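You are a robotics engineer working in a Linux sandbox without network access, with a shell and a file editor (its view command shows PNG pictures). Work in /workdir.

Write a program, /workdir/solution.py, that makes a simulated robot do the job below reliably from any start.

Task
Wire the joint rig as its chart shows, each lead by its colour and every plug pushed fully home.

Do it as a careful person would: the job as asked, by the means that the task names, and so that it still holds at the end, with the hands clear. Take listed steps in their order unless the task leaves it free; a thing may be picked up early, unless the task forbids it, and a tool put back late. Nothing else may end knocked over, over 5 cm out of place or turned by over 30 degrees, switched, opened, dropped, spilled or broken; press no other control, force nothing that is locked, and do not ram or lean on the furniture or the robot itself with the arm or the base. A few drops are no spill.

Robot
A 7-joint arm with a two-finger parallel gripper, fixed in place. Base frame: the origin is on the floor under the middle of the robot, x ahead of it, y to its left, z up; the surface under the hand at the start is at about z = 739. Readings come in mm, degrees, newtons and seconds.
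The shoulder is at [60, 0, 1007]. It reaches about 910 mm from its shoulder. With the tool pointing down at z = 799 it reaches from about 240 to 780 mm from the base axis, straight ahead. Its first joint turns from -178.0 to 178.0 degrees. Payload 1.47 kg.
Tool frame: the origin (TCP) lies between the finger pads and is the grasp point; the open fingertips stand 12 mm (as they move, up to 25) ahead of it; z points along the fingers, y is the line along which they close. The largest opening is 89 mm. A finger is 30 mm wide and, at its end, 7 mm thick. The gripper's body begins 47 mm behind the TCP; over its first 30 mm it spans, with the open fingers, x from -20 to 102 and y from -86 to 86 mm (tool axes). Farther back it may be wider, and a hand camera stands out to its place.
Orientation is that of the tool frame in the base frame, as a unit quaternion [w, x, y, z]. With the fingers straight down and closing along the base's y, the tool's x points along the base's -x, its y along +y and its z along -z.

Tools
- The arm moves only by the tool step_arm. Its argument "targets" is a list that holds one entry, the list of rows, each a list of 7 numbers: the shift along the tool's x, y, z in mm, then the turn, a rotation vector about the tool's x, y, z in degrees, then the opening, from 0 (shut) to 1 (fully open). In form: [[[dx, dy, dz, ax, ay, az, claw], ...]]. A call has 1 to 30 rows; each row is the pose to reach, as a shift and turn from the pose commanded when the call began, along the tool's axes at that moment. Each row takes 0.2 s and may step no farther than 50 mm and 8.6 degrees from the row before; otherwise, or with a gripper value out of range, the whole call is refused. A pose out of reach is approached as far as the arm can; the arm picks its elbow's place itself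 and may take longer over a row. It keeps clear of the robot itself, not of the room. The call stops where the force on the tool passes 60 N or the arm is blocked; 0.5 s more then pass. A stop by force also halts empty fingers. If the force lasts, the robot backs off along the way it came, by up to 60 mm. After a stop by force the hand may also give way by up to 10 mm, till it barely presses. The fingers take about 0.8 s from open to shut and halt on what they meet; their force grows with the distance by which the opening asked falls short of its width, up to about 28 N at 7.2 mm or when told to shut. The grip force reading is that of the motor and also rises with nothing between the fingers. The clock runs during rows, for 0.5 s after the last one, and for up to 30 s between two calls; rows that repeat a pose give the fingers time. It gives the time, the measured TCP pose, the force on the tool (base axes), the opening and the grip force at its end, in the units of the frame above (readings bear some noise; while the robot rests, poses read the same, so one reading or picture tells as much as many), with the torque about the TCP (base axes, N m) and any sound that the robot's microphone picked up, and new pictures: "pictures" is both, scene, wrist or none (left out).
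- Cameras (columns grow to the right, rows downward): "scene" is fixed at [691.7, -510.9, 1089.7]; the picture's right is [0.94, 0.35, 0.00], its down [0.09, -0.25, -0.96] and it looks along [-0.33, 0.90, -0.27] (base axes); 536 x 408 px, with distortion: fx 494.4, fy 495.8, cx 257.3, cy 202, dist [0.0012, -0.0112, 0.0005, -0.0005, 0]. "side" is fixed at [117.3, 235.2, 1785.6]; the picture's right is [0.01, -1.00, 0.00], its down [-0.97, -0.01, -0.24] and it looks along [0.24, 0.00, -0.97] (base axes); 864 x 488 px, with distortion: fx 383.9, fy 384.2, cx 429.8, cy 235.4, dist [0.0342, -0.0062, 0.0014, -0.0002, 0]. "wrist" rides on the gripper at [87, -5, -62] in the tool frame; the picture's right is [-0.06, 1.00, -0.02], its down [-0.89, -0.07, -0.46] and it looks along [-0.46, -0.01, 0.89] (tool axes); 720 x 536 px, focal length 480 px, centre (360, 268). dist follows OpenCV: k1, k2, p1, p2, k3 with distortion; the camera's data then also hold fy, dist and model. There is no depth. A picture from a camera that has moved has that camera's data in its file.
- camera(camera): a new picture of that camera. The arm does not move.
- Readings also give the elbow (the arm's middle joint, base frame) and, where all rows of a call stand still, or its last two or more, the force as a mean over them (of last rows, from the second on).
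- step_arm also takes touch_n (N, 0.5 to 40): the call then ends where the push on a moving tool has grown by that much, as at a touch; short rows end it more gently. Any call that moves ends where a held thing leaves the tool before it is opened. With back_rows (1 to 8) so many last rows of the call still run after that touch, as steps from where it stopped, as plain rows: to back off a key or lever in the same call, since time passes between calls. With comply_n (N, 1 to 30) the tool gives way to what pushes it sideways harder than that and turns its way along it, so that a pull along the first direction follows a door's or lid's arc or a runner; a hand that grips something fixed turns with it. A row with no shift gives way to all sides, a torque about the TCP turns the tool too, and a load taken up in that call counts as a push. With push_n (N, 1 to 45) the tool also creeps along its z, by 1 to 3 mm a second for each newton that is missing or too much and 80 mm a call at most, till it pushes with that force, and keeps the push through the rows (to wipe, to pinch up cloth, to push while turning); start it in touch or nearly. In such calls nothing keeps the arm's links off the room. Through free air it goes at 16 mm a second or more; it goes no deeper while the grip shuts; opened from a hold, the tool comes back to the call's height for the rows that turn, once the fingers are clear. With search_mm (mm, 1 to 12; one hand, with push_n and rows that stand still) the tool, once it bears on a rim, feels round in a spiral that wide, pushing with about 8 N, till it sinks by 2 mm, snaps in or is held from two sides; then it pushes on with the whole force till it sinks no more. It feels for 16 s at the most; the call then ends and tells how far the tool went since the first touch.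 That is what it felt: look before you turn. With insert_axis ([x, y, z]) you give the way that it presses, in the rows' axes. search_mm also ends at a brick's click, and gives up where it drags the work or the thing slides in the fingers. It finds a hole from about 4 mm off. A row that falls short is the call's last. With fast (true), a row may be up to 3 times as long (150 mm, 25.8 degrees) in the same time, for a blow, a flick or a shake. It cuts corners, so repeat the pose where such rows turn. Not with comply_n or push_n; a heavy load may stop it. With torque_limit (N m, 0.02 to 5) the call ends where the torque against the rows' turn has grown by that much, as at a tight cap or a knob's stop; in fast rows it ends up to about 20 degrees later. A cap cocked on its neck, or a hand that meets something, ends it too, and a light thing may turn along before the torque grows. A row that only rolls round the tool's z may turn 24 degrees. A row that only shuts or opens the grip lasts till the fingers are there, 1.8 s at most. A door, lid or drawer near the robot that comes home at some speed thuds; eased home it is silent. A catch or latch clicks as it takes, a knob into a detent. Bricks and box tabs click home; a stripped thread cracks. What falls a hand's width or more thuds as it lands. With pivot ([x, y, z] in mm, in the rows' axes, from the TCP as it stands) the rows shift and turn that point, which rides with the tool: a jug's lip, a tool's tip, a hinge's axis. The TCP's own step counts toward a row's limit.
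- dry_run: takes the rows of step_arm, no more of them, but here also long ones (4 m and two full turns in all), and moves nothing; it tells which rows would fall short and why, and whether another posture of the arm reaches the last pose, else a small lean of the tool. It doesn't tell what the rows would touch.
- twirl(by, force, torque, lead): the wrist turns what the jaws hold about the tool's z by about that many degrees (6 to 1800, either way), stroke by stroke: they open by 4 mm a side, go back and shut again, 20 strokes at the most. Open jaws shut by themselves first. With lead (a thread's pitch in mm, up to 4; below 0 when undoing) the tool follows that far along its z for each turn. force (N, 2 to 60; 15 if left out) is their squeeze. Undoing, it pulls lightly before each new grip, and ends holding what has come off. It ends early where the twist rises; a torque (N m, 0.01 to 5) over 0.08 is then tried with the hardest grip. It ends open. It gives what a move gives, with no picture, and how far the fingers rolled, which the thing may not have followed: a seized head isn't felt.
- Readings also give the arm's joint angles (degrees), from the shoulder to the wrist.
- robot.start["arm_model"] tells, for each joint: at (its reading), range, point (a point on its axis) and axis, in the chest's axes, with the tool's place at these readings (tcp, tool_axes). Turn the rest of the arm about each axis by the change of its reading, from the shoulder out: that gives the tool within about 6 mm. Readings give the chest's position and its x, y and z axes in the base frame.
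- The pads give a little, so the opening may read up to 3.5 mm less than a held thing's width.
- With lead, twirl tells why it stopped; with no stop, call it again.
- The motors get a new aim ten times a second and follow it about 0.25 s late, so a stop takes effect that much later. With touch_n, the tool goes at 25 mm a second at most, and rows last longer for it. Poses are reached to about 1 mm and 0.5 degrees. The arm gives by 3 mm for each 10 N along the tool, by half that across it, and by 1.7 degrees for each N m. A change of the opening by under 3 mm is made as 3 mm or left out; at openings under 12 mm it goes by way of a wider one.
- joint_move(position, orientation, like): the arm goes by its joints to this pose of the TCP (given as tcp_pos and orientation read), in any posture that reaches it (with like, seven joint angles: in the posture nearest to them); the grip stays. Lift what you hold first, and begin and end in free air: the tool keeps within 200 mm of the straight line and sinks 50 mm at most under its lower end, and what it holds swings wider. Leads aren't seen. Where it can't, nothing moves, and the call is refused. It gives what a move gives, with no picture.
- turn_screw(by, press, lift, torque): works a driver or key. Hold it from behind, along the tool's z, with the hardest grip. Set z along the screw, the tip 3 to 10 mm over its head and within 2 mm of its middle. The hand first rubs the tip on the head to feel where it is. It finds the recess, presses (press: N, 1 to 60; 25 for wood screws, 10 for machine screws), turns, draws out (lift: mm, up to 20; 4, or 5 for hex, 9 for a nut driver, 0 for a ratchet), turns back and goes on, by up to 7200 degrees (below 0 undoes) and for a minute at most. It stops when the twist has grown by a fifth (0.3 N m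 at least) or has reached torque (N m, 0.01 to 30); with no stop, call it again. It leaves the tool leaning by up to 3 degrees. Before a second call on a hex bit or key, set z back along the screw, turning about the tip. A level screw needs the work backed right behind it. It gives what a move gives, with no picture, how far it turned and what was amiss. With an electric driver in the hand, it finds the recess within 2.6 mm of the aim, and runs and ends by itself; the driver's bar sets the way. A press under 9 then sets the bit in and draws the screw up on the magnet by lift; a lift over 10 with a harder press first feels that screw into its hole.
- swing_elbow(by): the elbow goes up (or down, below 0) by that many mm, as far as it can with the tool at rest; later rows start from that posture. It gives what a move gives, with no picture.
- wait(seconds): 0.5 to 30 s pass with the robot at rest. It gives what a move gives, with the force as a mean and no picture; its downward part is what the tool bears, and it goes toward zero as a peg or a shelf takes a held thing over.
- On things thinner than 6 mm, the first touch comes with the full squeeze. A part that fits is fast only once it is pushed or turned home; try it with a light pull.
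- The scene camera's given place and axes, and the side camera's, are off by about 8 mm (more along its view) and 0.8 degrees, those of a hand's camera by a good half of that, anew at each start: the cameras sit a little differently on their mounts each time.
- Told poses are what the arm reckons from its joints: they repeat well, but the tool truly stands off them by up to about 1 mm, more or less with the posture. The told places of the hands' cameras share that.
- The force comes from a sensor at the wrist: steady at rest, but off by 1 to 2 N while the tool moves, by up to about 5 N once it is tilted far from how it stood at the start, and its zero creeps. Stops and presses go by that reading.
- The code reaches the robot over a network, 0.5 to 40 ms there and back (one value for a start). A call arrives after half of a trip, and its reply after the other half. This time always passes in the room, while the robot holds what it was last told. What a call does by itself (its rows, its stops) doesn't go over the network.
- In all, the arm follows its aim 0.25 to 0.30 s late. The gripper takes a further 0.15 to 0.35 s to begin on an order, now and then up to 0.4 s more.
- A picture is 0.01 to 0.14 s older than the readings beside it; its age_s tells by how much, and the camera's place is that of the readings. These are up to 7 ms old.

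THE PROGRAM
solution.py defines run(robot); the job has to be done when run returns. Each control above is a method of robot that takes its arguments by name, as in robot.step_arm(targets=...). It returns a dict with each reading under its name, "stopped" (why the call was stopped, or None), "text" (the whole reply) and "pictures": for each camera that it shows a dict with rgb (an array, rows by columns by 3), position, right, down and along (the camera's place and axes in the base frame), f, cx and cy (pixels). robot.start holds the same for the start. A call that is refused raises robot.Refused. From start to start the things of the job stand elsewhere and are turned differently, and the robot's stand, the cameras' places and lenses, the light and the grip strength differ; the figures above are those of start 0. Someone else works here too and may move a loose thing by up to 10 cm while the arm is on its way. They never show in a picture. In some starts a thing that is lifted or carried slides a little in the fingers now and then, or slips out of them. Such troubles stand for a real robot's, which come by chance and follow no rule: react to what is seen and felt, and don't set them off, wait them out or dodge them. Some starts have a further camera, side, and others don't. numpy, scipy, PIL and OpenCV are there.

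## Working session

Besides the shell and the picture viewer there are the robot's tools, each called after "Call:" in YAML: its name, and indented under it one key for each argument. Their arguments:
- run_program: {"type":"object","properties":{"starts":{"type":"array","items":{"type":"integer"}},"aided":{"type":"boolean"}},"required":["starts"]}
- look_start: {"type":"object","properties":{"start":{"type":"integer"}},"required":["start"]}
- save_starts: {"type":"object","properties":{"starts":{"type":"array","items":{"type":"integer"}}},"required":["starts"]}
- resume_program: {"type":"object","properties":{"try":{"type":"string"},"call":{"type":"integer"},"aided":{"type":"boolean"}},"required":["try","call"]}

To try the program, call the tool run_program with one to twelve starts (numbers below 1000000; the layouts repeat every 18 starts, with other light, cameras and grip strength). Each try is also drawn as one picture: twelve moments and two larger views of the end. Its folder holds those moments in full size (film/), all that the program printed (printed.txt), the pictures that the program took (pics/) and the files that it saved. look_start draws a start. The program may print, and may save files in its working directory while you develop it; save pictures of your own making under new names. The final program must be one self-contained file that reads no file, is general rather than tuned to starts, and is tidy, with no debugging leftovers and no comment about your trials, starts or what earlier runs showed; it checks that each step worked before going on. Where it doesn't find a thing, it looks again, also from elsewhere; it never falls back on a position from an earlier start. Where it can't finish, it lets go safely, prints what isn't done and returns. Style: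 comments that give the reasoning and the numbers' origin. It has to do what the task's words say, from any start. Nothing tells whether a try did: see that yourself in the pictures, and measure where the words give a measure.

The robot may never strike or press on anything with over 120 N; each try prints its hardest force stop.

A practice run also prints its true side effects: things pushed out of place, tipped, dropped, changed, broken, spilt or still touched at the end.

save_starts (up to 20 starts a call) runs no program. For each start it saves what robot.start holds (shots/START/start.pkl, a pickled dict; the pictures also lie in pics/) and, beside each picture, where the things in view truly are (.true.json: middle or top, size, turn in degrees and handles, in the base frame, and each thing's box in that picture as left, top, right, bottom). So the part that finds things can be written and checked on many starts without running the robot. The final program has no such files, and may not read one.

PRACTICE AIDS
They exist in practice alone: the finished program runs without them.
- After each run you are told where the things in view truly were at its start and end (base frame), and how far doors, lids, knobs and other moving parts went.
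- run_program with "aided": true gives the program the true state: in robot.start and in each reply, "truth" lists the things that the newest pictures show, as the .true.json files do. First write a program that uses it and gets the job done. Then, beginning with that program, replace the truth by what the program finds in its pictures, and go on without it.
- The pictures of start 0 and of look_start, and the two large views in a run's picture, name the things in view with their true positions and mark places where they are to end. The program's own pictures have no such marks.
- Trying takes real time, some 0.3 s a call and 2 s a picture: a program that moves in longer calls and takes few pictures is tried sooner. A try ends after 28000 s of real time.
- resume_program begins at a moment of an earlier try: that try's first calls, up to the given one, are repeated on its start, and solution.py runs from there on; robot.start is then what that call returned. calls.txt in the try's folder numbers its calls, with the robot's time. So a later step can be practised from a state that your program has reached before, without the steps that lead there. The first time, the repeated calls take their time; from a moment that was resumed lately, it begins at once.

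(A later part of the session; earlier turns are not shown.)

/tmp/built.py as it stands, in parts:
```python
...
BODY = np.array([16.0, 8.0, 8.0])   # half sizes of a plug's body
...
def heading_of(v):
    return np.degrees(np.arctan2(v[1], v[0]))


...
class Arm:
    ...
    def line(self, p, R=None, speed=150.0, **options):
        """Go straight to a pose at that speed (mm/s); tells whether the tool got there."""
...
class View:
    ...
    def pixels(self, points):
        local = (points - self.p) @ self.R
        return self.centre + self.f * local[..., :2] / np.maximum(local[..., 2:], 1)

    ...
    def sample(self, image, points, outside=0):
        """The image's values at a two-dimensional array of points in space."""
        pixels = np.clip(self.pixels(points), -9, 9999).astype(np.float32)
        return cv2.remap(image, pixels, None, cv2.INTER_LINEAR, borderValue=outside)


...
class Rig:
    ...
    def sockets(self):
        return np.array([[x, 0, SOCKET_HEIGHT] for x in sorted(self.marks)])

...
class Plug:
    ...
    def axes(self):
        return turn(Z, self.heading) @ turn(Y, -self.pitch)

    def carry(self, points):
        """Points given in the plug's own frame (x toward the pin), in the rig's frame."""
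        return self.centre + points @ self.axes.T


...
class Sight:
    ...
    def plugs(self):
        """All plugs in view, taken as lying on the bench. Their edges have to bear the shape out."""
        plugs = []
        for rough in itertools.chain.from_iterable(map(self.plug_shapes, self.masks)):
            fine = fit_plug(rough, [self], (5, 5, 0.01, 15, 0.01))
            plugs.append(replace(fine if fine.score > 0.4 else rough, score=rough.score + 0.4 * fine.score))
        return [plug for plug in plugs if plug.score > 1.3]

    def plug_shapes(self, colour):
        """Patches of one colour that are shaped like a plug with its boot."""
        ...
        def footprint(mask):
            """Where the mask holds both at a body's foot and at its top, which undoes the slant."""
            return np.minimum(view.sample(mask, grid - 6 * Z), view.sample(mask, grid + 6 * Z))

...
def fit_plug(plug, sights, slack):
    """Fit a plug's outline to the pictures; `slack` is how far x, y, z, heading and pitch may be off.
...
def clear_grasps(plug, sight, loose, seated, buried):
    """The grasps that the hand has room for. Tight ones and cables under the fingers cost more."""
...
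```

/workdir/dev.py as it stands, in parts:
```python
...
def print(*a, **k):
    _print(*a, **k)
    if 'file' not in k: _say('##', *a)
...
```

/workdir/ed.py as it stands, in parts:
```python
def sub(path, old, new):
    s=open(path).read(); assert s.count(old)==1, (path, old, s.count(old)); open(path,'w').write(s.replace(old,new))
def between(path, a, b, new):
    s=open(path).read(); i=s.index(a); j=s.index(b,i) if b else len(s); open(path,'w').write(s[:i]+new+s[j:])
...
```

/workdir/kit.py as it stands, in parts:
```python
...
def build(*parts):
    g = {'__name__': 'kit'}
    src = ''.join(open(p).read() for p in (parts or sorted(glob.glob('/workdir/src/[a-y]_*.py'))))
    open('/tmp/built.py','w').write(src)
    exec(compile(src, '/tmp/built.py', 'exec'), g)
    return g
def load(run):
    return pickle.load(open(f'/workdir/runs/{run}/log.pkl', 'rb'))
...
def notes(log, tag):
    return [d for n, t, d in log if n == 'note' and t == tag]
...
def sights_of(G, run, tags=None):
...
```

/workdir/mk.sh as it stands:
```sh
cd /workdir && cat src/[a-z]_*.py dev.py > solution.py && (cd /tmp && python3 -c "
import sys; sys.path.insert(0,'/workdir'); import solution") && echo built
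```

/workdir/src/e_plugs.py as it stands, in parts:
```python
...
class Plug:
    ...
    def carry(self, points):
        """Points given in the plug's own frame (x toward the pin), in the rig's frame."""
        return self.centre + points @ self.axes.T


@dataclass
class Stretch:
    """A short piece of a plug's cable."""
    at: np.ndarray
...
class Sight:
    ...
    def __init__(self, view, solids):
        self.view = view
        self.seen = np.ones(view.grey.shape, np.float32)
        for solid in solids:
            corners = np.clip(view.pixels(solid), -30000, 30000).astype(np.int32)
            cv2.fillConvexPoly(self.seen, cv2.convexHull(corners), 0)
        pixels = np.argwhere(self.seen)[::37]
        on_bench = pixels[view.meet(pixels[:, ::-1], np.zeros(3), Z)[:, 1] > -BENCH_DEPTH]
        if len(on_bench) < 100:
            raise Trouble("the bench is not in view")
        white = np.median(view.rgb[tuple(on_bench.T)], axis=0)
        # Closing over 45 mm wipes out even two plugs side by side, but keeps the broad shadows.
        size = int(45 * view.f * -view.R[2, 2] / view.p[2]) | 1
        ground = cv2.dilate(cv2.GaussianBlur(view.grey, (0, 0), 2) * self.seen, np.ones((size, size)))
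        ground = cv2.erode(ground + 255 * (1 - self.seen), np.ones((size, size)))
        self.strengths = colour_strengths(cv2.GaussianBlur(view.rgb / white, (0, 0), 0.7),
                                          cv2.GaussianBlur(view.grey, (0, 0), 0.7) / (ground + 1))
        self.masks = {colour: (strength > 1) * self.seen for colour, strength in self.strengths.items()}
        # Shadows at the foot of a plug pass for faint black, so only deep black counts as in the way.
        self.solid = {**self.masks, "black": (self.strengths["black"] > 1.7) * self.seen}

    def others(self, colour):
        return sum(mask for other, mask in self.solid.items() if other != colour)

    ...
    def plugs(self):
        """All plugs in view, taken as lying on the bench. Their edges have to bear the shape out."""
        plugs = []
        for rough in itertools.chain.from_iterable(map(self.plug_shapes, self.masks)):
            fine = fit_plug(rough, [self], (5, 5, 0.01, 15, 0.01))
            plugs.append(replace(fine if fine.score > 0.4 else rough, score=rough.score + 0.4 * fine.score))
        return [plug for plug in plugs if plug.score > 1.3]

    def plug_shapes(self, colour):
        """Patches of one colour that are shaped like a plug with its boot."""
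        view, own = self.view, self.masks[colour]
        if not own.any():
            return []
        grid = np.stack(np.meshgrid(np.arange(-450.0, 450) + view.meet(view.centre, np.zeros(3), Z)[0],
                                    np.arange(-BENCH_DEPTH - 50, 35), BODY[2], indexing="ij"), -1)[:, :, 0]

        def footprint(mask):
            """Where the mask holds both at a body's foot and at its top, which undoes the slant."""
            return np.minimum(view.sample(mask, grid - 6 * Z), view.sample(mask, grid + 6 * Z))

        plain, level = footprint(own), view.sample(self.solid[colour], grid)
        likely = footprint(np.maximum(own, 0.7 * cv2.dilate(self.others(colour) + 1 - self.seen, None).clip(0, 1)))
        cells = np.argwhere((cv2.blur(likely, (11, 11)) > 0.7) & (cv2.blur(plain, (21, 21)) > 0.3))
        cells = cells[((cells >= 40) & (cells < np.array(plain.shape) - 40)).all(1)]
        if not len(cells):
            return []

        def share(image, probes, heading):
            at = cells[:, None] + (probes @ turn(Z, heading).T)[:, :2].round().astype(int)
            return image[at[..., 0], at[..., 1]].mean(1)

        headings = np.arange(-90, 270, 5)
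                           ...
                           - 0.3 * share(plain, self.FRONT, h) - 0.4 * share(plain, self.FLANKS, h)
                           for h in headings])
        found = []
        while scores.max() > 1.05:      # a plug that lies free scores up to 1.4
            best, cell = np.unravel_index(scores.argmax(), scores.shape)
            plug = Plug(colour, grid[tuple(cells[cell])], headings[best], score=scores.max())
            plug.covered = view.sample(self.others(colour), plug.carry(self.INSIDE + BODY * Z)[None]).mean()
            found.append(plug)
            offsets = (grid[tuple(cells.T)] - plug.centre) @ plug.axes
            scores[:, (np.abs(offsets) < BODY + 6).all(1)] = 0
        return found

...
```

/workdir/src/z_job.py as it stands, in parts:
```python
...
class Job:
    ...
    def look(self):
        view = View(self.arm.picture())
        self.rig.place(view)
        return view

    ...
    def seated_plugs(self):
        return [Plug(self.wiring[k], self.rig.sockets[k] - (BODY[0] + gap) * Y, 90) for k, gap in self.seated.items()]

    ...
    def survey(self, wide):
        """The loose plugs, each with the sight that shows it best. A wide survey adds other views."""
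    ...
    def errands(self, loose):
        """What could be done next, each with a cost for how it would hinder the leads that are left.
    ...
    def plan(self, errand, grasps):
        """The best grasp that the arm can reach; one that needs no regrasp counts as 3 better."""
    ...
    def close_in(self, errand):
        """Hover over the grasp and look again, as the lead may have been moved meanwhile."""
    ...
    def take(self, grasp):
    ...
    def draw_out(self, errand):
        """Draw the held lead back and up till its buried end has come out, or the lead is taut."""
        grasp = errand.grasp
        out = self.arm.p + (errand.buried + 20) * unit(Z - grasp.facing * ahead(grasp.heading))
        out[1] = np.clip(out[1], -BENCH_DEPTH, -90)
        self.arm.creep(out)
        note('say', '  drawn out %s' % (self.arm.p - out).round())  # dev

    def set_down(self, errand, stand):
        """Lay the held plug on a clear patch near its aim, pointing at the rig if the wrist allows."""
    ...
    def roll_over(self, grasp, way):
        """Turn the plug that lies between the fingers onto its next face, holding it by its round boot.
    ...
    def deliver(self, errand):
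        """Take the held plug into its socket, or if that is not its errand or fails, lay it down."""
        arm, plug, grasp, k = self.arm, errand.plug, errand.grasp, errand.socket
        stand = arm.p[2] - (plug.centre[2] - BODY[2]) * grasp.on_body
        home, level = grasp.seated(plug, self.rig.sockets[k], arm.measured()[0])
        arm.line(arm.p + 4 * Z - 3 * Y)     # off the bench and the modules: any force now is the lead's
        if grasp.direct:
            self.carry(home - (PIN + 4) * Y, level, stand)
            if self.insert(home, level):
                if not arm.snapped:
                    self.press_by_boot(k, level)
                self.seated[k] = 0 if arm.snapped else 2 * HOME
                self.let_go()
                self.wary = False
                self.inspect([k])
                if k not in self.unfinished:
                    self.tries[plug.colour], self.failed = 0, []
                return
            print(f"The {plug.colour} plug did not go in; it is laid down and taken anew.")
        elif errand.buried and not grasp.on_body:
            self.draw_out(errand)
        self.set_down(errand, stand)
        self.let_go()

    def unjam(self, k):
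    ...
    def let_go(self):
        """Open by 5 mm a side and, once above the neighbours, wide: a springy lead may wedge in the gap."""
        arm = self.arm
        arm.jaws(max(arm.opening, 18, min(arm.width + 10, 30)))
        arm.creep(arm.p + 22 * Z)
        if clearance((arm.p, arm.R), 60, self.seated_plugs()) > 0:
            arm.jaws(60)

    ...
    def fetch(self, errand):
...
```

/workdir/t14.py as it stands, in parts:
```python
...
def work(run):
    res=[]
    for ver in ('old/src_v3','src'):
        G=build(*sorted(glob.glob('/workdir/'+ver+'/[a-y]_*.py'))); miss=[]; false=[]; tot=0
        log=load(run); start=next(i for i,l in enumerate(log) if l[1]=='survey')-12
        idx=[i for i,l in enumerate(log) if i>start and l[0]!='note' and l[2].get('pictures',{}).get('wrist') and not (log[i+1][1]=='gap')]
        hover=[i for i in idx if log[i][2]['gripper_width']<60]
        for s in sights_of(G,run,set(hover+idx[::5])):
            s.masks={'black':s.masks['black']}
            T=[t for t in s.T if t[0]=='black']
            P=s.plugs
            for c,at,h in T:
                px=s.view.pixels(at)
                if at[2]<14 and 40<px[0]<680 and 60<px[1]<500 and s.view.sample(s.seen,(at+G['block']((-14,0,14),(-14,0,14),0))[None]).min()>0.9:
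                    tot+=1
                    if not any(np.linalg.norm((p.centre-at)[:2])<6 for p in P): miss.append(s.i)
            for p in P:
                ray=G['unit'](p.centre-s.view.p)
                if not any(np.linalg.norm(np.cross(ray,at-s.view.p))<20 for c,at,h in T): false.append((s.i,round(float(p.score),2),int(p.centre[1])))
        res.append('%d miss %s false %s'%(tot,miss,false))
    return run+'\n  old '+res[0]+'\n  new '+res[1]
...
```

View /workdir/v/a.png

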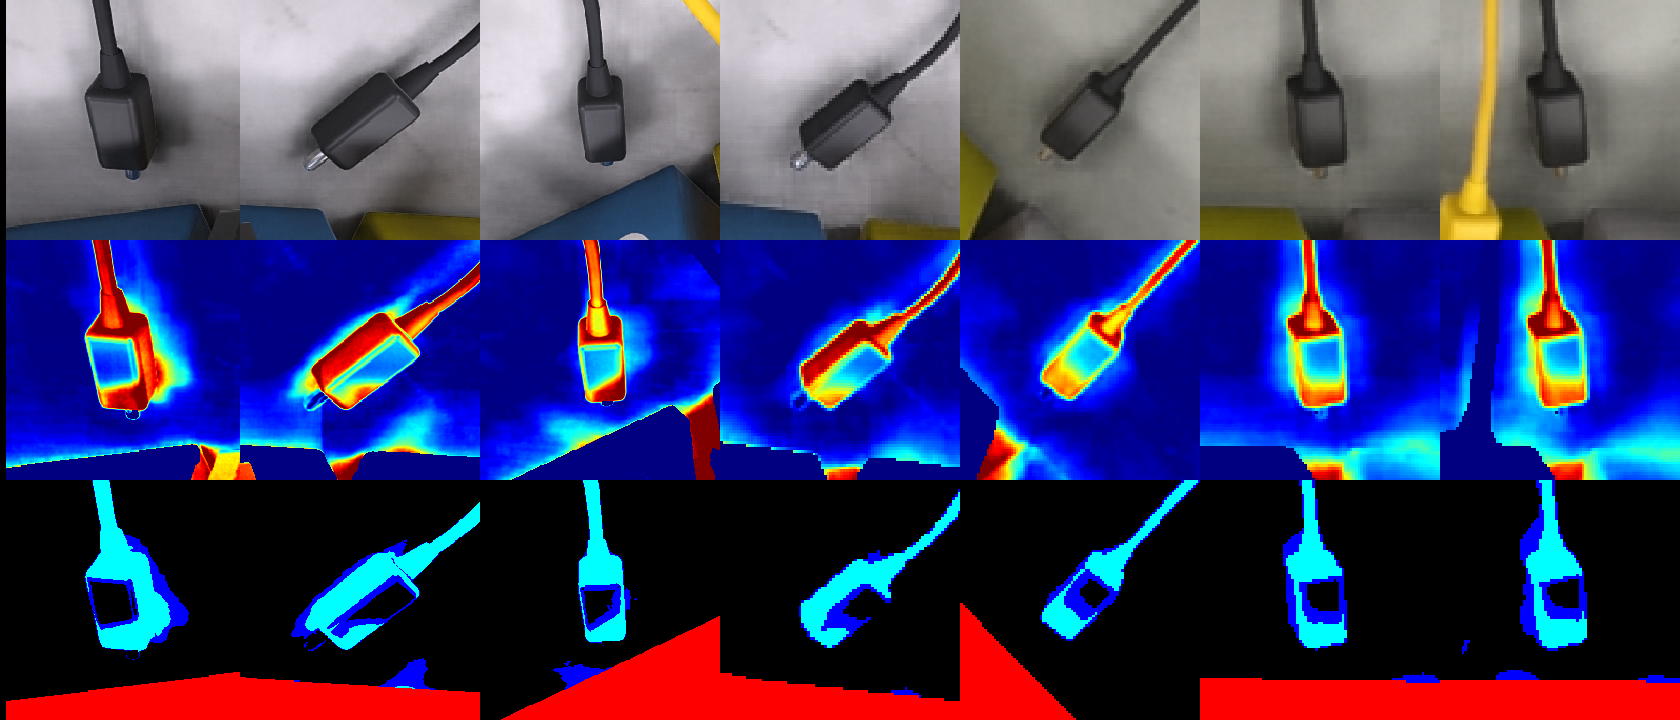

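```bash
cd /workdir && cp -r src old/src_v4 && cat ed.py && python3 - <<'EOF'
from ed import *
sub(E,'''        # Shadows at the foot of a plug pass for faint black, so only deep black counts as in the way.
        self.solid = {**self.masks, "black": (self.strengths["black"] > 1.7) * self.seen}
''','''        # In the shade, a black plug's glossy top is only a little darker than the bench, but has a black rim.
        rimmed = cv2.morphologyEx(self.masks["black"], cv2.MORPH_CLOSE, np.ones((size // 3 | 1,) * 2))
        self.masks["black"] = rimmed * (self.strengths["black"] > 0.55) * self.seen
        # Shadows at the foot of a plug pass for faint black, so only deep black counts as in the way.
        self.solid = {**self.masks, "black": (self.strengths["black"] > 1.7) * self.seen}
''')
EOF
sed -i "s#old/src_v3#old/src_v4#" t14.py; time python3 t14.py runs/021_start*
```

```text
def sub(path, old, new):
    s=open(path).read(); assert s.count(old)==1, (path, old, s.count(old)); open(path,'w').write(s.replace(old,new))
def between(path, a, b, new):
    s=open(path).read(); i=s.index(a); j=s.index(b,i) if b else len(s); open(path,'w').write(s[:i]+new+s[j:])
A,B,C,D,E,F,J=('src/a_head.py','src/b_arm.py','src/c_view.py','src/d_chart.py','src/e_plugs.py','src/f_grasp.py','src/z_job.py')
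021_start10812
  old 6 miss [] false []
  new 6 miss [] false []
021_start12613
  old 9 miss [] false []
  new 9 miss [] false []
021_start14414
  old 6 miss [] false [(298, 1.36, -170)]
  new 6 miss [] false [(298, 1.37, -170)]
021_start16215
  old 7 miss [] false [(233, 1.31, -80), (233, 1.32, -186), (233, 1.35, -169)]
  new 7 miss [] false [(233, 1.31, -80), (233, 1.31, -187), (233, 1.35, -169)]
021_start18017
  old 6 miss [] false [(84, 1.38, -111), (84, 1.35, -3)]
  new 6 miss [] false [(84, 1.39, -111), (84, 1.33, -3)]
021_start1805
  old 12 miss [] false [(806, 1.3, -18)]
  new 12 miss [] false []
021_start3607
  old 14 miss [] false []
  new 14 miss [215] false []
021_start5409
  old 16 miss [51, 140, 175, 188, 220, 318, 356] false [(88, 1.31, -75), (861, 1.41, -209)]
  new 16 miss [] false [(88, 1.3, -75), (861, 1.52, -209)]
021_start7210
  old 24 miss [93, 97, 184, 193, 272, 321, 594, 603, 623, 636, 683, 695] false [(241, 1.31, -93)]
  new 24 miss [683, 695] false [(241, 1.3, -94)]
021_start9011
  old 15 miss [] false []
  new 15 miss [609] false []
real	1m16.921s
user	2m21.876s
sys	0m1.572s
```

```bash
cd /workdir && python3 t15.py 021_start3607:215 021_start7210:683,695 021_start9011:609 && cp v/a.png v/b.png && python3 - <<'EOF'
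from kit import *
G=build(); tiles=[]
for run,i in (('021_start14414',298),('021_start16215',233),('021_start18017',84),('021_start5409',861)):
    for s in sights_of(G,run,{i}):
        im=s.view.rgb[...,::-1].copy()
        for p in s.plugs:
            if p.colour=='black':
                a=s.view.pixels(p.centre).astype(int); b=s.view.pixels(p.carry(np.array([25,0,0.]))).astype(int)
                cv2.arrowedLine(im,tuple(a),tuple(b),(0,0,255),1); cv2.putText(im,'%.2f'%p.score,tuple(a+8),0,0.6,(0,0,255),2)
        tiles.append(im)
cv2.imwrite('v/a.png',np.vstack([np.hstack(tiles[:2]),np.hstack(tiles[2:])]))
EOF
```

```text
021_start3607 215 [-651. -110.    8.] 140 rough [(1.29, np.int64(140))] ok [1.66]
021_start3607 215 [-523.  -47.    8.] 93 rough [] ok []
021_start7210 683 [-469.  -91.    9.] 75 rough [] ok []
021_start7210 695 [-469.  -91.    9.] 75 rough [] ok []
021_start9011 609 [ 18. -61.   7.] 88 rough [] ok []
```

View /workdir/v/b.png

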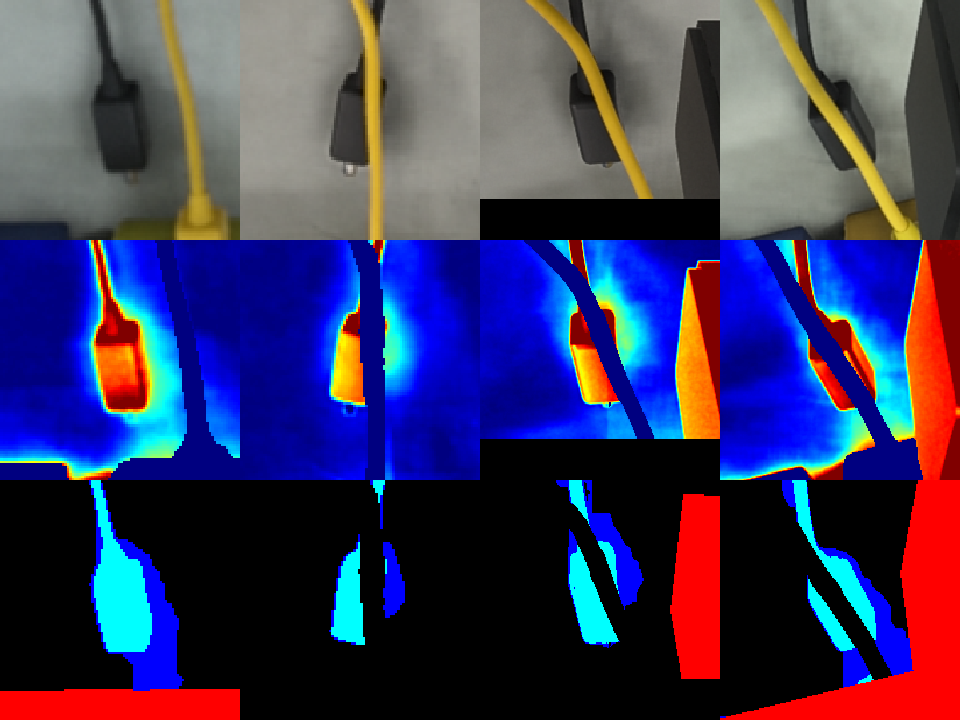

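View /workdir/v/a.png

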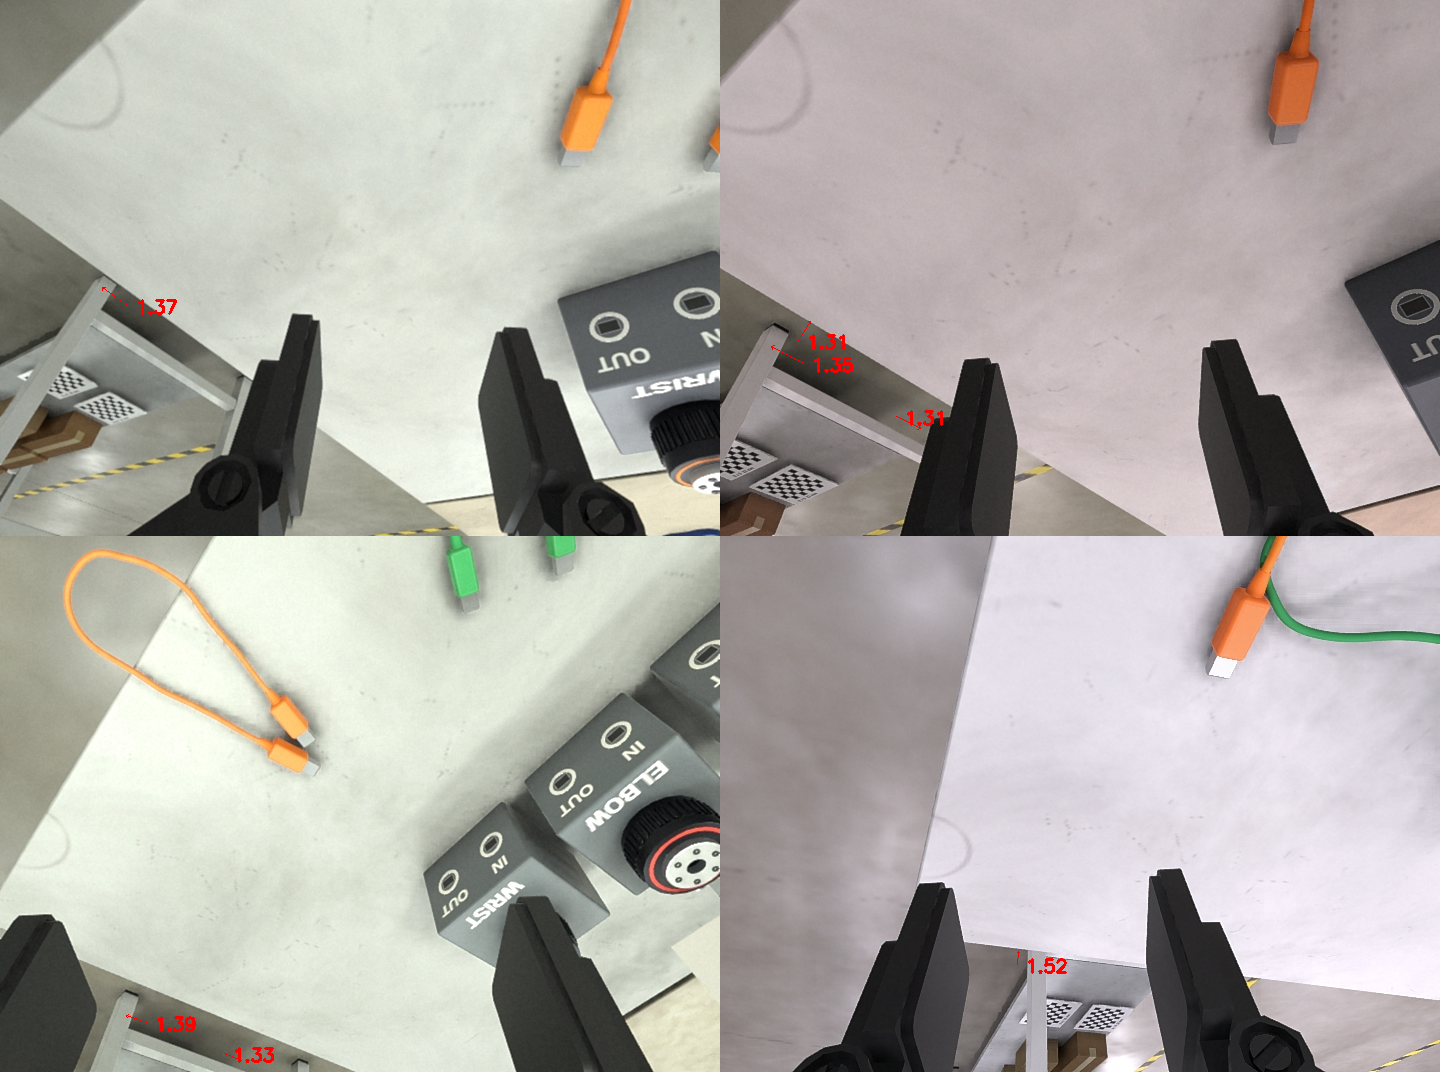

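```bash
cd /workdir && python3 - <<'EOF'
from ed import *
sub(E,'''        # In the shade, a black plug's glossy top is only a little darker than the bench, but has a black rim.
        rimmed = cv2.morphologyEx(self.masks["black"], cv2.MORPH_CLOSE, np.ones((size // 3 | 1,) * 2))
        self.masks["black"] = rimmed * (self.strengths["black"] > 0.55) * self.seen
''','')
sub(E,'''        size = int(45 * view.f * -view.R[2, 2] / view.p[2]) | 1
        ground = cv2.dilate(cv2.GaussianBlur(view.grey, (0, 0), 2) * self.seen, np.ones((size, size)))
        ground = cv2.erode(ground + 255 * (1 - self.seen), np.ones((size, size)))
''','''        ground = cv2.dilate(cv2.GaussianBlur(view.grey, (0, 0), 2) * self.seen, self.square(45))
        ground = cv2.erode(ground + 255 * (1 - self.seen), self.square(45))
''')
sub(E,'''    def others(self, colour):''','''    def square(self, width):
        """A kernel that spans so many mm on the bench."""
        size = int(width * self.view.f * -self.view.R[2, 2] / self.view.p[2]) | 1
        return np.ones((size, size))

    def others(self, colour):''')
sub(E,'''        plain, level = footprint(own), view.sample(self.solid[colour], grid)
        likely = footprint(np.maximum(own, 0.7 * cv2.dilate(self.others(colour) + 1 - self.seen, None).clip(0, 1)))
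        cells = np.argwhere((cv2.blur(likely, (11, 11)) > 0.7) & (cv2.blur(plain, (21, 21)) > 0.3))
''','''        # A top that mirrors a lamp keeps only a trace of its colour, within a rim that has it in full.
        filled = cv2.morphologyEx(own, cv2.MORPH_CLOSE, self.square(15)) * (self.strengths[colour] > 0.55)
        plain, level = footprint(own), view.sample(self.solid[colour], grid)
        likely = footprint(np.maximum(filled, 0.7 * cv2.dilate(self.others(colour) + 1 - self.seen, None).clip(0, 1)))
        cells = np.argwhere((cv2.blur(likely, (11, 11)) > 0.7) & (cv2.blur(footprint(filled), (21, 21)) > 0.3))
''')
EOF
time python3 t14.py runs/021_start* runs/020_start*
```

```text
021_start10812
  old 6 miss [] false []
  new 6 miss [] false []
021_start12613
  old 9 miss [] false []
  new 9 miss [] false [(90, 1.35, -8), (557, 1.32, -8)]
021_start14414
  old 6 miss [] false [(298, 1.36, -170)]
  new 6 miss [] false [(294, 1.3, -159), (298, 1.37, -170)]
021_start16215
  old 7 miss [] false [(233, 1.31, -80), (233, 1.32, -186), (233, 1.35, -169)]
  new 7 miss [] false [(233, 1.32, -186), (233, 1.31, -80), (233, 1.36, -169)]
021_start18017
  old 6 miss [] false [(84, 1.38, -111), (84, 1.35, -3)]
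  new 6 miss [] false [(84, 1.39, -111), (84, 1.35, -3)]
021_start1805
  old 12 miss [] false [(806, 1.3, -18)]
  new 12 miss [] false [(806, 1.3, -18)]
021_start3607
  old 14 miss [] false []
  new 14 miss [215] false []
021_start5409
  old 16 miss [51, 140, 175, 188, 220, 318, 356] false [(88, 1.31, -75), (861, 1.41, -209)]
  new 16 miss [] false [(88, 1.31, -75), (861, 1.5, -107), (861, 1.48, -107), (861, 1.54, -209)]
021_start7210
  old 24 miss [93, 97, 184, 193, 272, 321, 594, 603, 623, 636, 683, 695] false [(241, 1.31, -93)]
  new 24 miss [683, 695] false [(241, 1.31, -93)]
021_start9011
  old 15 miss [] false []
  new 15 miss [609] false []
020_start0
  old 7 miss [] false []
  new 7 miss [] false [(188, 1.32, -30)]
020_start1
  old 11 miss [] false [(536, 1.33, -7), (542, 1.32, -39), (565, 1.32, -6)]
  new 11 miss [] false [(536, 1.33, -7), (542, 1.35, -41), (565, 1.32, -6)]
020_start16
  old 9 miss [] false [(45, 1.39, -83)]
  new 9 miss [] false [(45, 1.41, -83), (366, 1.35, -84)]
020_start2
  old 7 miss [] false []
  new 7 miss [] false []
020_start4
  old 14 miss [] false [(448, 1.4, -70), (521, 1.31, -179), (524, 1.32, -178)]
  new 14 miss [] false [(448, 1.4, -70), (521, 1.31, -179), (524, 1.32, -178)]
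020_start6
  old 18 miss [] false [(577, 1.34, -167), (612, 1.31, -187)]
  new 18 miss [] false [(577, 1.35, -167), (612, 1.31, -187)]
real	2m3.146s
user	3m52.227s
sys	0m1.942s
```

```bash
cd /workdir && python3 - <<'EOF'
from ed import *
sub(E,'''        plain, level = footprint(own), view.sample(self.solid[colour], grid)
        likely = footprint(np.maximum(filled, 0.7 * cv2.dilate(self.others(colour) + 1 - self.seen, None).clip(0, 1)))
''','''        hidden = cv2.dilate(self.others(colour) + 1 - self.seen, None)
        plain, level = footprint(own), view.sample(self.solid[colour], grid)
        likely = footprint(np.maximum(own, 0.7 * (filled + hidden).clip(0, 1)))
''')
EOF
sed -i "s#for ver in ('old/src_v4','src')#for ver in ('src',)#; s#return run+.*#return run+' '+res[0]#" t14.py; time python3 t14.py runs/021_start* runs/020_start*
```

```text
021_start10812 6 miss [] false []
021_start12613 9 miss [] false [(90, 1.32, -8)]
021_start14414 6 miss [] false [(298, 1.36, -170)]
021_start16215 7 miss [] false [(233, 1.31, -80), (233, 1.32, -186), (233, 1.36, -169)]
021_start18017 6 miss [] false [(84, 1.38, -111), (84, 1.35, -3)]
021_start1805 12 miss [] false [(806, 1.3, -18)]
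021_start3607 14 miss [215] false []
021_start5409 16 miss [] false [(88, 1.31, -75), (861, 1.5, -209), (861, 1.33, -107)]
021_start7210 24 miss [683, 695] false [(241, 1.31, -93)]
021_start9011 15 miss [609] false []
020_start0 7 miss [] false []
020_start1 11 miss [] false [(536, 1.33, -7), (542, 1.33, -39), (565, 1.32, -6)]
020_start16 9 miss [] false [(45, 1.4, -83), (366, 1.33, -84)]
020_start2 7 miss [] false []
020_start4 14 miss [] false [(448, 1.4, -70), (521, 1.31, -179), (524, 1.32, -178)]
020_start6 18 miss [] false [(577, 1.34, -167), (612, 1.31, -187)]
real	1m5.099s
user	2m2.199s
sys	0m1.578s
```

```bash
cd /workdir && python3 - <<'EOF'
from kit import *
for ver in ('old/src_v4','src'):
  G=build(*sorted(glob.glob('/workdir/'+ver+'/[a-y]_*.py')))
  for run,i in (('021_start3607',215),('021_start9011',609)):
    for s in sights_of(G,run,{i}):
        print(ver,run,[(at.round(),round(h)) for c,at,h in s.T if c=='black'])
        for p in s.plug_shapes('black'):
            f=G['fit_plug'](p,[s],(5,5,.01,15,.01)); print('   ',p.centre.round(),p.heading,round(float(p.score),2),'->',f.centre.round(),round(f.score,2))
EOF
```

```text
old/src_v4 021_start3607 [(array([-651., -110.,    8.]), 140), (array([-523.,  -47.,    8.]), 93)]
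    [-651. -110.    8.] 140 1.29 -> [-651. -110.    8.] 0.94
    [-524.  -43.    8.] 95 1.1 -> [-523.  -46.    8.] 0.94
old/src_v4 021_start9011 [(array([-95., -17.,  39.]), 90), (array([ 18., -61.,   7.]), 88)]
    [ 16. -48.   8.] 80 1.06 -> [ 19. -59.   8.] 0.84
src 021_start3607 [(array([-651., -110.,    8.]), 140), (array([-523.,  -47.,    8.]), 93)]
    [-651. -110.    8.] 140 1.29 -> [-651. -110.    8.] 0.94
    [-533.  -29.    8.] 95 1.16 -> [-536.  -30.    8.] 0.5
    [-525.  -61.    8.] 260 1.08 -> [-524.  -54.    8.] 0.5
src 021_start9011 [(array([-95., -17.,  39.]), 90), (array([ 18., -61.,   7.]), 88)]
    [ 13. -38.   8.] 90 1.19 -> [ 18. -37.   8.] 0.08
```

```bash
cd /workdir && python3 - <<'EOF'
from ed import *
between(E,'''        plugs = []
        for rough in itertools''','''        if not own.any():''','''        fitted, plugs = [], []
        for colour, mask in (*self.masks.items(), ("black", self.solid["black"])):
            for rough in self.plug_shapes(colour, mask):
                fine = fit_plug(rough, [self], (5, 5, 0.01, 15, 0.01))
                fitted.append(replace(fine if fine.score > 0.4 else rough, score=rough.score + 0.4 * fine.score))
        for plug in sorted(fitted, key=lambda plug: -plug.score):
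            if plug.score > 1.3 and not any(kept.colour == plug.colour and kept.excludes(plug.centre) for kept in plugs):
                plugs.append(plug)
        return plugs

    def plug_shapes(self, colour, own):
        """Patches of one colour's mask that are shaped like a plug with its boot."""
        view = self.view
''')
sub(E,'''            offsets = (grid[tuple(cells.T)] - plug.centre) @ plug.axes
            scores[:, (np.abs(offsets) < BODY + 6).all(1)] = 0
''','''            scores[:, plug.excludes(grid[tuple(cells.T)])] = 0
''')
sub(E,'''        return self.centre + points @ self.axes.T
''','''        return self.centre + points @ self.axes.T

    def excludes(self, centres):
        """Whether a second plug with its middle there would overlap this one."""
        return (np.abs((centres - self.centre) @ self.axes) < BODY + 6).all(-1)
''')
EOF
time python3 t14.py runs/021_start* runs/020_start*
```

```text
021_start10812 6 miss [] false []
021_start12613 9 miss [] false [(90, 1.32, -8)]
021_start14414 6 miss [] false [(298, 1.45, -166), (298, 1.3, -113)]
021_start16215 7 miss [] false [(233, 1.39, -169), (233, 1.32, -186), (233, 1.31, -80)]
021_start18017 6 miss [] false [(84, 1.38, -111), (84, 1.35, -3)]
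021_start1805 12 miss [] false [(602, 1.38, -48), (806, 1.43, -18)]
021_start3607 14 miss [] false []
021_start5409 16 miss [] false [(88, 1.31, -75), (861, 1.5, -209), (861, 1.33, -107)]
021_start7210 24 miss [683, 695] false [(241, 1.31, -93), (241, 1.3, -127)]
021_start9011 15 miss [609] false []
020_start0 7 miss [] false []
020_start1 11 miss [] false [(536, 1.33, -7), (536, 1.3, -52), (542, 1.33, -39), (565, 1.32, -6)]
020_start16 9 miss [] false [(45, 1.4, -83), (366, 1.33, -84)]
020_start2 7 miss [] false []
020_start4 14 miss [] false [(448, 1.4, -70), (521, 1.31, -179), (524, 1.32, -178)]
020_start6 18 miss [] false [(577, 1.34, -167), (612, 1.31, -187)]
real	1m35.225s
user	2m59.131s
sys	0m2.214s
```

```bash
cd /workdir && cat > t16.py <<'EOF'
import sys
from kit import *
G=build(); tiles=[]
for a in sys.argv[1:]:
    run,i=a.split(':')
    marks=sorted(notes(load(run),'rig')[0][3])
    for s in sights_of(G,run,{int(i)}):
        im=s.view.rgb[...,::-1].copy()
        for p in s.plugs:
            a=s.view.pixels(p.centre).astype(int); b=s.view.pixels(p.carry(np.array([25,0,0.]))).astype(int)
            cv2.arrowedLine(im,tuple(a),tuple(b),(0,0,255),1); cv2.putText(im,'%s %.2f u%d'%(p.colour[:3],p.score,p.centre[0]-marks[0]),tuple(a+[-60,20]),0,0.6,(0,0,255),2)
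        tiles.append(im)
while len(tiles)%3: tiles.append(tiles[0]*0)
cv2.imwrite('v/a.png',cv2.resize(np.vstack([np.hstack(tiles[k:k+3]) for k in range(0,len(tiles),3)]),None,fx=.75,fy=.75,interpolation=cv2.INTER_AREA))
EOF
python3 t16.py 021_start12613:90 021_start1805:602 021_start1805:806 020_start1:536 020_start16:45 020_start4:448
```

```text
(no output)
```

View /workdir/v/a.png

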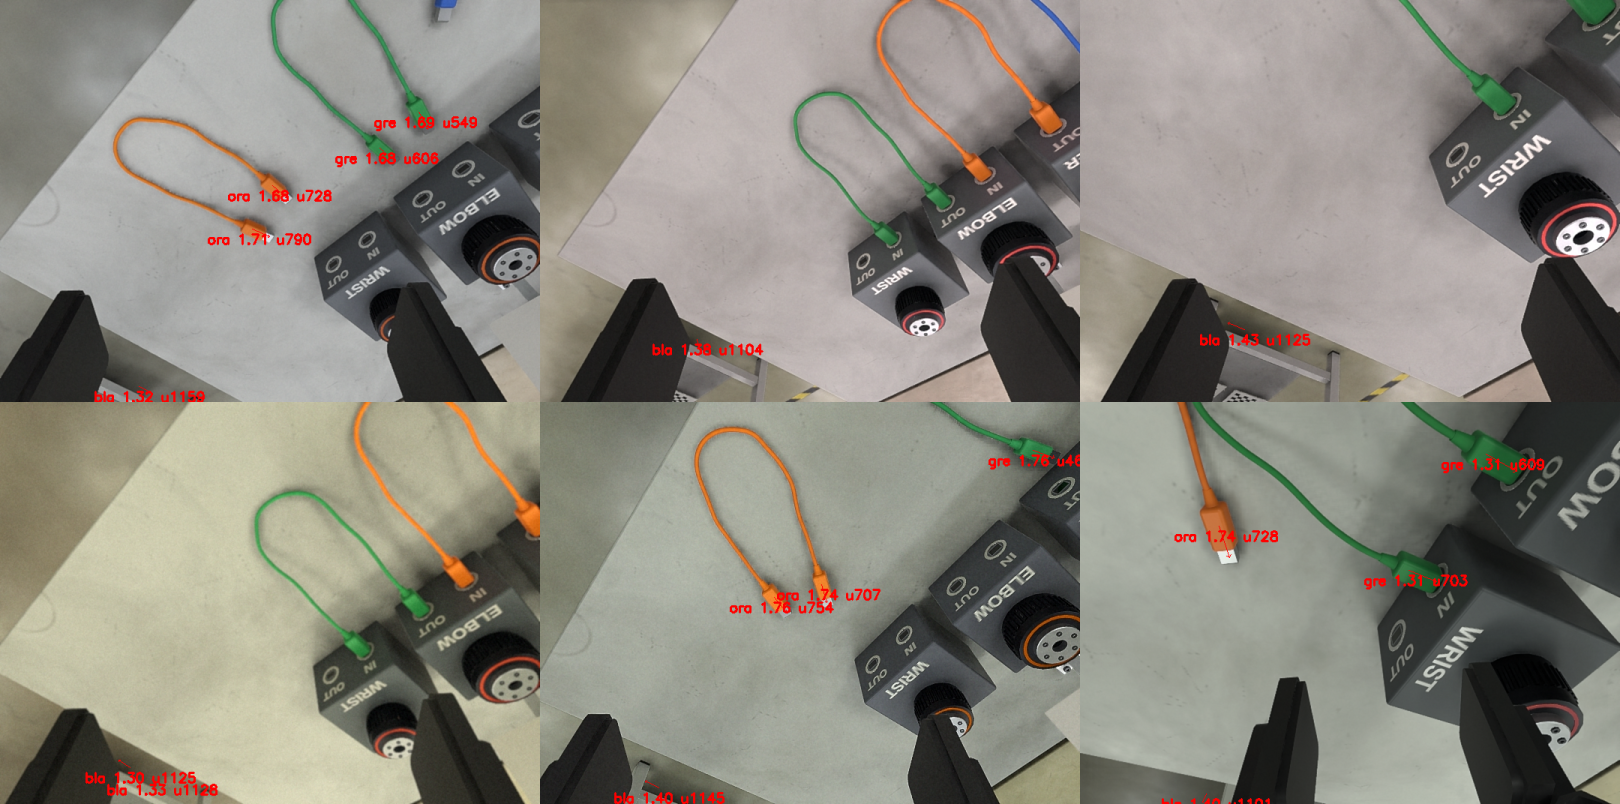

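```bash
cd /workdir && cat mkres.py rolls.py; head -30 runs/021_start14414/trace.txt; python3 - <<'EOF'
from kit import *
log=load('021_start14414')
for n,k,r in log:
    if n!='note' and r.get('truth'):
        print([t for t in r['truth'] if 'plug' in t['name']][:2]); 
        if any('plug' in t['name'] for t in r['truth']): break
EOF
```

```text
"""mkres.py RUN CALL [codefile]: build solution.py that takes up an earlier try at that call."""
import sys, subprocess
from kit import *
run, call = sys.argv[1], int(sys.argv[2])
code = open(sys.argv[3]).read() if len(sys.argv) > 3 else 'job.wire()\nnote("end", None, job)\n'
log = load(run); mount, origin, axes, marks = notes(log, 'rig')[0]
n = 0; seated = set(); k = None
for name, kw, r in log[1:]:
    if name == 'note':
        if kw == 'choice': k = r[1]
        if kw == 'resumed': seated = set(r[0]); n = r[1]
        continue
    n += 1
    if n > call: break
    if 'snap' in str(r.get('heard')): seated.add(k)
subprocess.run('sh mk.sh', shell=True)
open('solution.py', 'a').write(f'''
def _run(robot):
    SPY.n = {call}; note('resumed', ({sorted(seated)}, {call}))
    robot.start['pictures'] = robot.camera(camera='wrist')['pictures']
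    job = Job(robot); rig = job.rig; arm = job.arm
    rig.mount, rig.origin, rig.axes, rig.marks = np.array({mount.tolist()}), np.array({origin.tolist()}), np.array({axes.tolist()}), {list(map(float, marks))}
    rig.scatter = 0; arm.set_frame(rig.origin, rig.axes)
    note('rig', (rig.mount, rig.origin, rig.axes, rig.marks), job)
    job.wiring = {{0: 'black', 2: 'black', 1: 'yellow', 3: 'yellow', 5: 'blue', 6: 'blue', 7: 'orange', 8: 'orange', 9: 'green', 10: 'green'}}
    job.seated = dict.fromkeys({sorted(seated)}, 0)
    job.find_rig = job.find_wiring = lambda: None
    if robot.start['grasp_force'] > 10: arm.opening = 0
''' + ''.join('    ' + l + '\n' for l in code.splitlines()))
print('seated', sorted(seated))
import sys
from kit import *
for run in sys.argv[1:]:
    run=run.replace('runs/','')
    log=load(run); mount,origin,axes,marks=notes(log,'rig')[0]; n=0; T=[]; out=[]
    for name,kw,r in log[1:]:
        if name!='note':
            n+=1
            if r.get('pictures',{}).get('wrist'): T=T[-3:]+[true_plugs(r.get('truth') or [],origin,axes)]
        elif kw=='survey':
            for p in r:
                c=[t for tt in T for t in tt if t[0]==p['colour'] and np.linalg.norm((t[1]-p['centre'])[:2])<14]
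                if c:
                    d=(c[0][2]-p['heading']+180)%360-180
                    if abs(d)>12 or abs((c[0][3] or 0)-90)>20: out.append('%d:%s d%.0f t%s z%.0f'%(n,p['colour'][:3],d,c[0][3],c[0][1][2]))
    print(run,*out,sep=' | ')
  24    38s rig shoulder (448.9 -652.3 236.0) yaw 39 scatter 0.35
  36    63s survey 10 of 10 log 41
  36    63s choice yellow (235.5 -69.5 8.0) h96 p-0 s1.73 c0.00 -> 3   total0.0 body38 h96 t8 o27 f1 side-1 cost0.0 direct
  41    73s   hover yellow (235.2 -69.1 8.0) h98 p-0 s1.73 c0.00 body38 h98 t8 o27 f1 side-1 cost0.0 direct
  44    80s   took w16.0 dz0.0
  49    89s   touch -2.5
  55    95s   press 6 (-0.1 0.3 -0.0) F (1.6 -15.7 3.0) None w16.0 
  62   109s gap 3 -0.25
  70   121s survey 9 of 9 log 82
  70   121s choice blue (414.3 -69.4 8.0) h117 p-0 s1.71 c0.00 -> 5   total0.0 body38 h117 t8 o27 f1 side1 cost0.0 direct
  75   137s   hover blue (414.3 -69.9 8.0) h117 p-0 s1.74 c0.00 body38 h117 t8 o27 f1 side1 cost0.0 direct
  78   144s   took w16.0 dz0.0
  83   156s   touch -3.9
  89   162s   press 6 (-0.5 0.0 0.1) F (0.3 -14.3 2.7) None w16.0 
  97   178s gap 5 -0.5
 105   190s survey 8 of 8 log 124
 105   190s choice yellow (104.8 -27.7 8.0) h72 p-0 s1.67 c0.00 -> 1   total0.3 body38 h72 t16 o27 f1 side-1 cost0.3 direct
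 112   207s   hover yellow (105.5 -27.6 8.0) h72 p-0 s1.64 c0.00 body38 h72 t16 o27 f1 side-1 cost0.3 direct
 115   213s   took w16.0 dz0.0
 121   224s   touch -2.3
 127   230s   press 6 (-0.4 1.1 -0.1) F (0.9 -12.2 2.5) None w16.0 
 134   244s gap 1 -0.25
 142   255s survey 7 of 7 log 168
 142   255s choice blue (451.8 -28.6 8.0) h115 p-0 s1.65 c0.00 -> 6   total0.7 body38 h115 t25 o27 f1 side1 cost0.7 direct
 147   270s   hover blue (450.9 -28.1 8.0) h115 p0 s1.64 c0.00 body38 h115 t25 o27 f1 side1 cost0.7 direct
 150   278s   took w16.0 dz0.0
 156   290s   touch -4.2
 163   296s   press 7 (-0.1 0.9 0.1) F (-0.3 -18.0 3.9) None w16.0 
 170   310s gap 6 -0.5
 178   324s survey 6 of 6 log 211
[{'name': 'black plug', 'centre': [169.0, 633.0, 738.0], 'size': [16.0, 16.0, 42.0], 'yaw': -18.0, 'tilt': 90, 'foot_top_z': [730.0, 746.0]}, {'name': 'black plug', 'centre': [269.0, 570.0, 739.0], 'size': [16.0, 16.0, 42.0], 'yaw': -31.0, 'tilt': 88, 'foot_top_z': [730.0, 747.0]}]
```

```bash
cd /workdir && python3 - <<'EOF'
from ed import *
sub(J,'''            print(f"The {plug.colour} plug did not go in; it is laid down and taken anew.")
        elif errand.buried and not grasp.on_body:
            self.draw_out(errand)
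        self.set_down(errand, stand)
        self.let_go()
''','''            print(f"The {plug.colour} plug did not go in; it is laid down, rolled over and taken anew.")
        elif errand.buried and not grasp.on_body:
            self.draw_out(errand)
        self.set_down(errand, stand)
        if grasp.direct:
            self.roll_over(grasp, WAY)
        self.let_go()
''')
EOF
cat > /tmp/exp.py <<'EOF'
global WAY
WAY = 1
def state(tag):
    job.look()
    for t in SPY.truth:
        if t['name']=='blue plug':
            at=(np.array(t['centre'])-rig.origin)@rig.axes-rig.sockets[0]*X
            print(tag, SPY.n, at.round(), 'yaw', round((t['yaw']+180-heading_of(rig.axes[:,0]))%360-90), 'tilt', t['tilt'])
def pick():
    loose=job.survey(False)
    e=next(e for e in job.errands(loose) if e.socket==5 and not e.parks)
    e.grasp=job.plan(e, clear_grasps(e.plug, loose[e.plug], [o for o in loose if o is not e.plug], job.seated_plugs(), 0))
    return e
e=pick()
job.close_in(e); state('before'); job.take(e.grasp); stand=arm.p[2]; arm.line(arm.p+4*Z); job.set_down(e, stand)
job.roll_over(e.grasp, WAY); job.let_go(); state('rolled')
for _ in range(3):
    job.fetch(pick()); state('after')
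    if 5 in job.seated: break
EOF
python3 mkres.py 021_start14414 62 /tmp/exp.py
```

```text
built
seated [3]
```

Call:
resume_program:
  try: "runs/021_start14414"
  call: 62
  aided: true

```text
start 14414: the program ran to its end; ended at 259 s after 80 calls; force stops 0; side effects: none; picture: runs/022_start14414/film.png
truly, at the start (base frame, mm): black lead middle [165.0, 495.0, 734.0]; black plug middle [169.0, 633.0, 738.0], turned -18.0 degrees; black plug middle [269.0, 570.0, 739.0], turned -31.0 degrees; yellow lead middle [252.0, 555.0, 734.0]; yellow plug middle [335.0, 662.0, 738.0], turned -69.0 degrees; yellow plug middle [383.0, 538.0, 738.0], turned -43.0 degrees; blue lead middle [484.0, 282.0, 735.0]; blue plug middle [493.0, 399.0, 738.0], turned -24.0 degrees; blue plug middle [548.0, 396.0, 738.0], turned -18.0 degrees; orange lead middle [501.0, 143.0, 734.0]; orange plug middle [617.0, 198.0, 738.0], turned -84.0 degrees; orange plug middle [626.0, 114.0, 738.0], turned -84.0 degrees; green lead middle [458.0, 184.0, 736.0]; green plug middle [489.0, 312.0, 738.0], turned -30.0 degrees; green plug middle [580.0, 242.0, 738.0], turned -53.0 degrees
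truly, at the end (base frame, mm): black lead middle [177.0, 496.0, 735.0]; black plug middle [169.0, 633.0, 738.0], turned -18.0 degrees; black plug middle [290.0, 571.0, 739.0], turned -33.0 degrees; yellow lead middle [278.0, 561.0, 741.0]; yellow plug middle [335.0, 662.0, 738.0], turned -69.0 degrees; yellow plug middle [424.0, 572.0, 770.0], turned -51.0 degrees; blue lead middle [432.0, 363.0, 747.0]; blue plug middle [490.0, 491.0, 770.0], turned -51.0 degrees; blue plug middle [547.0, 397.0, 738.0], turned -41.0 degrees; orange lead middle [501.0, 143.0, 734.0]; orange plug middle [617.0, 198.0, 738.0], turned -84.0 degrees; orange plug middle [626.0, 114.0, 738.0], turned -84.0 degrees; green lead middle [449.0, 194.0, 736.0]; green plug middle [461.0, 335.0, 738.0], turned -25.0 degrees; green plug middle [580.0, 242.0, 738.0], turned -51.0 degrees
before 77 [412. -65.   7.] yaw 117 tilt 90
before 77 [449. -24.   7.] yaw 123 tilt 90
rolled 103 [ 313. -159.    7.] yaw 154 tilt 90
rolled 103 [449. -24.   7.] yaw 111 tilt 90
after 142 [339.  -9.  39.] yaw 90 tilt 90
after 142 [448. -24.   7.] yaw 100 tilt 89
real 221 s, cpu 11 s, calls 142
```

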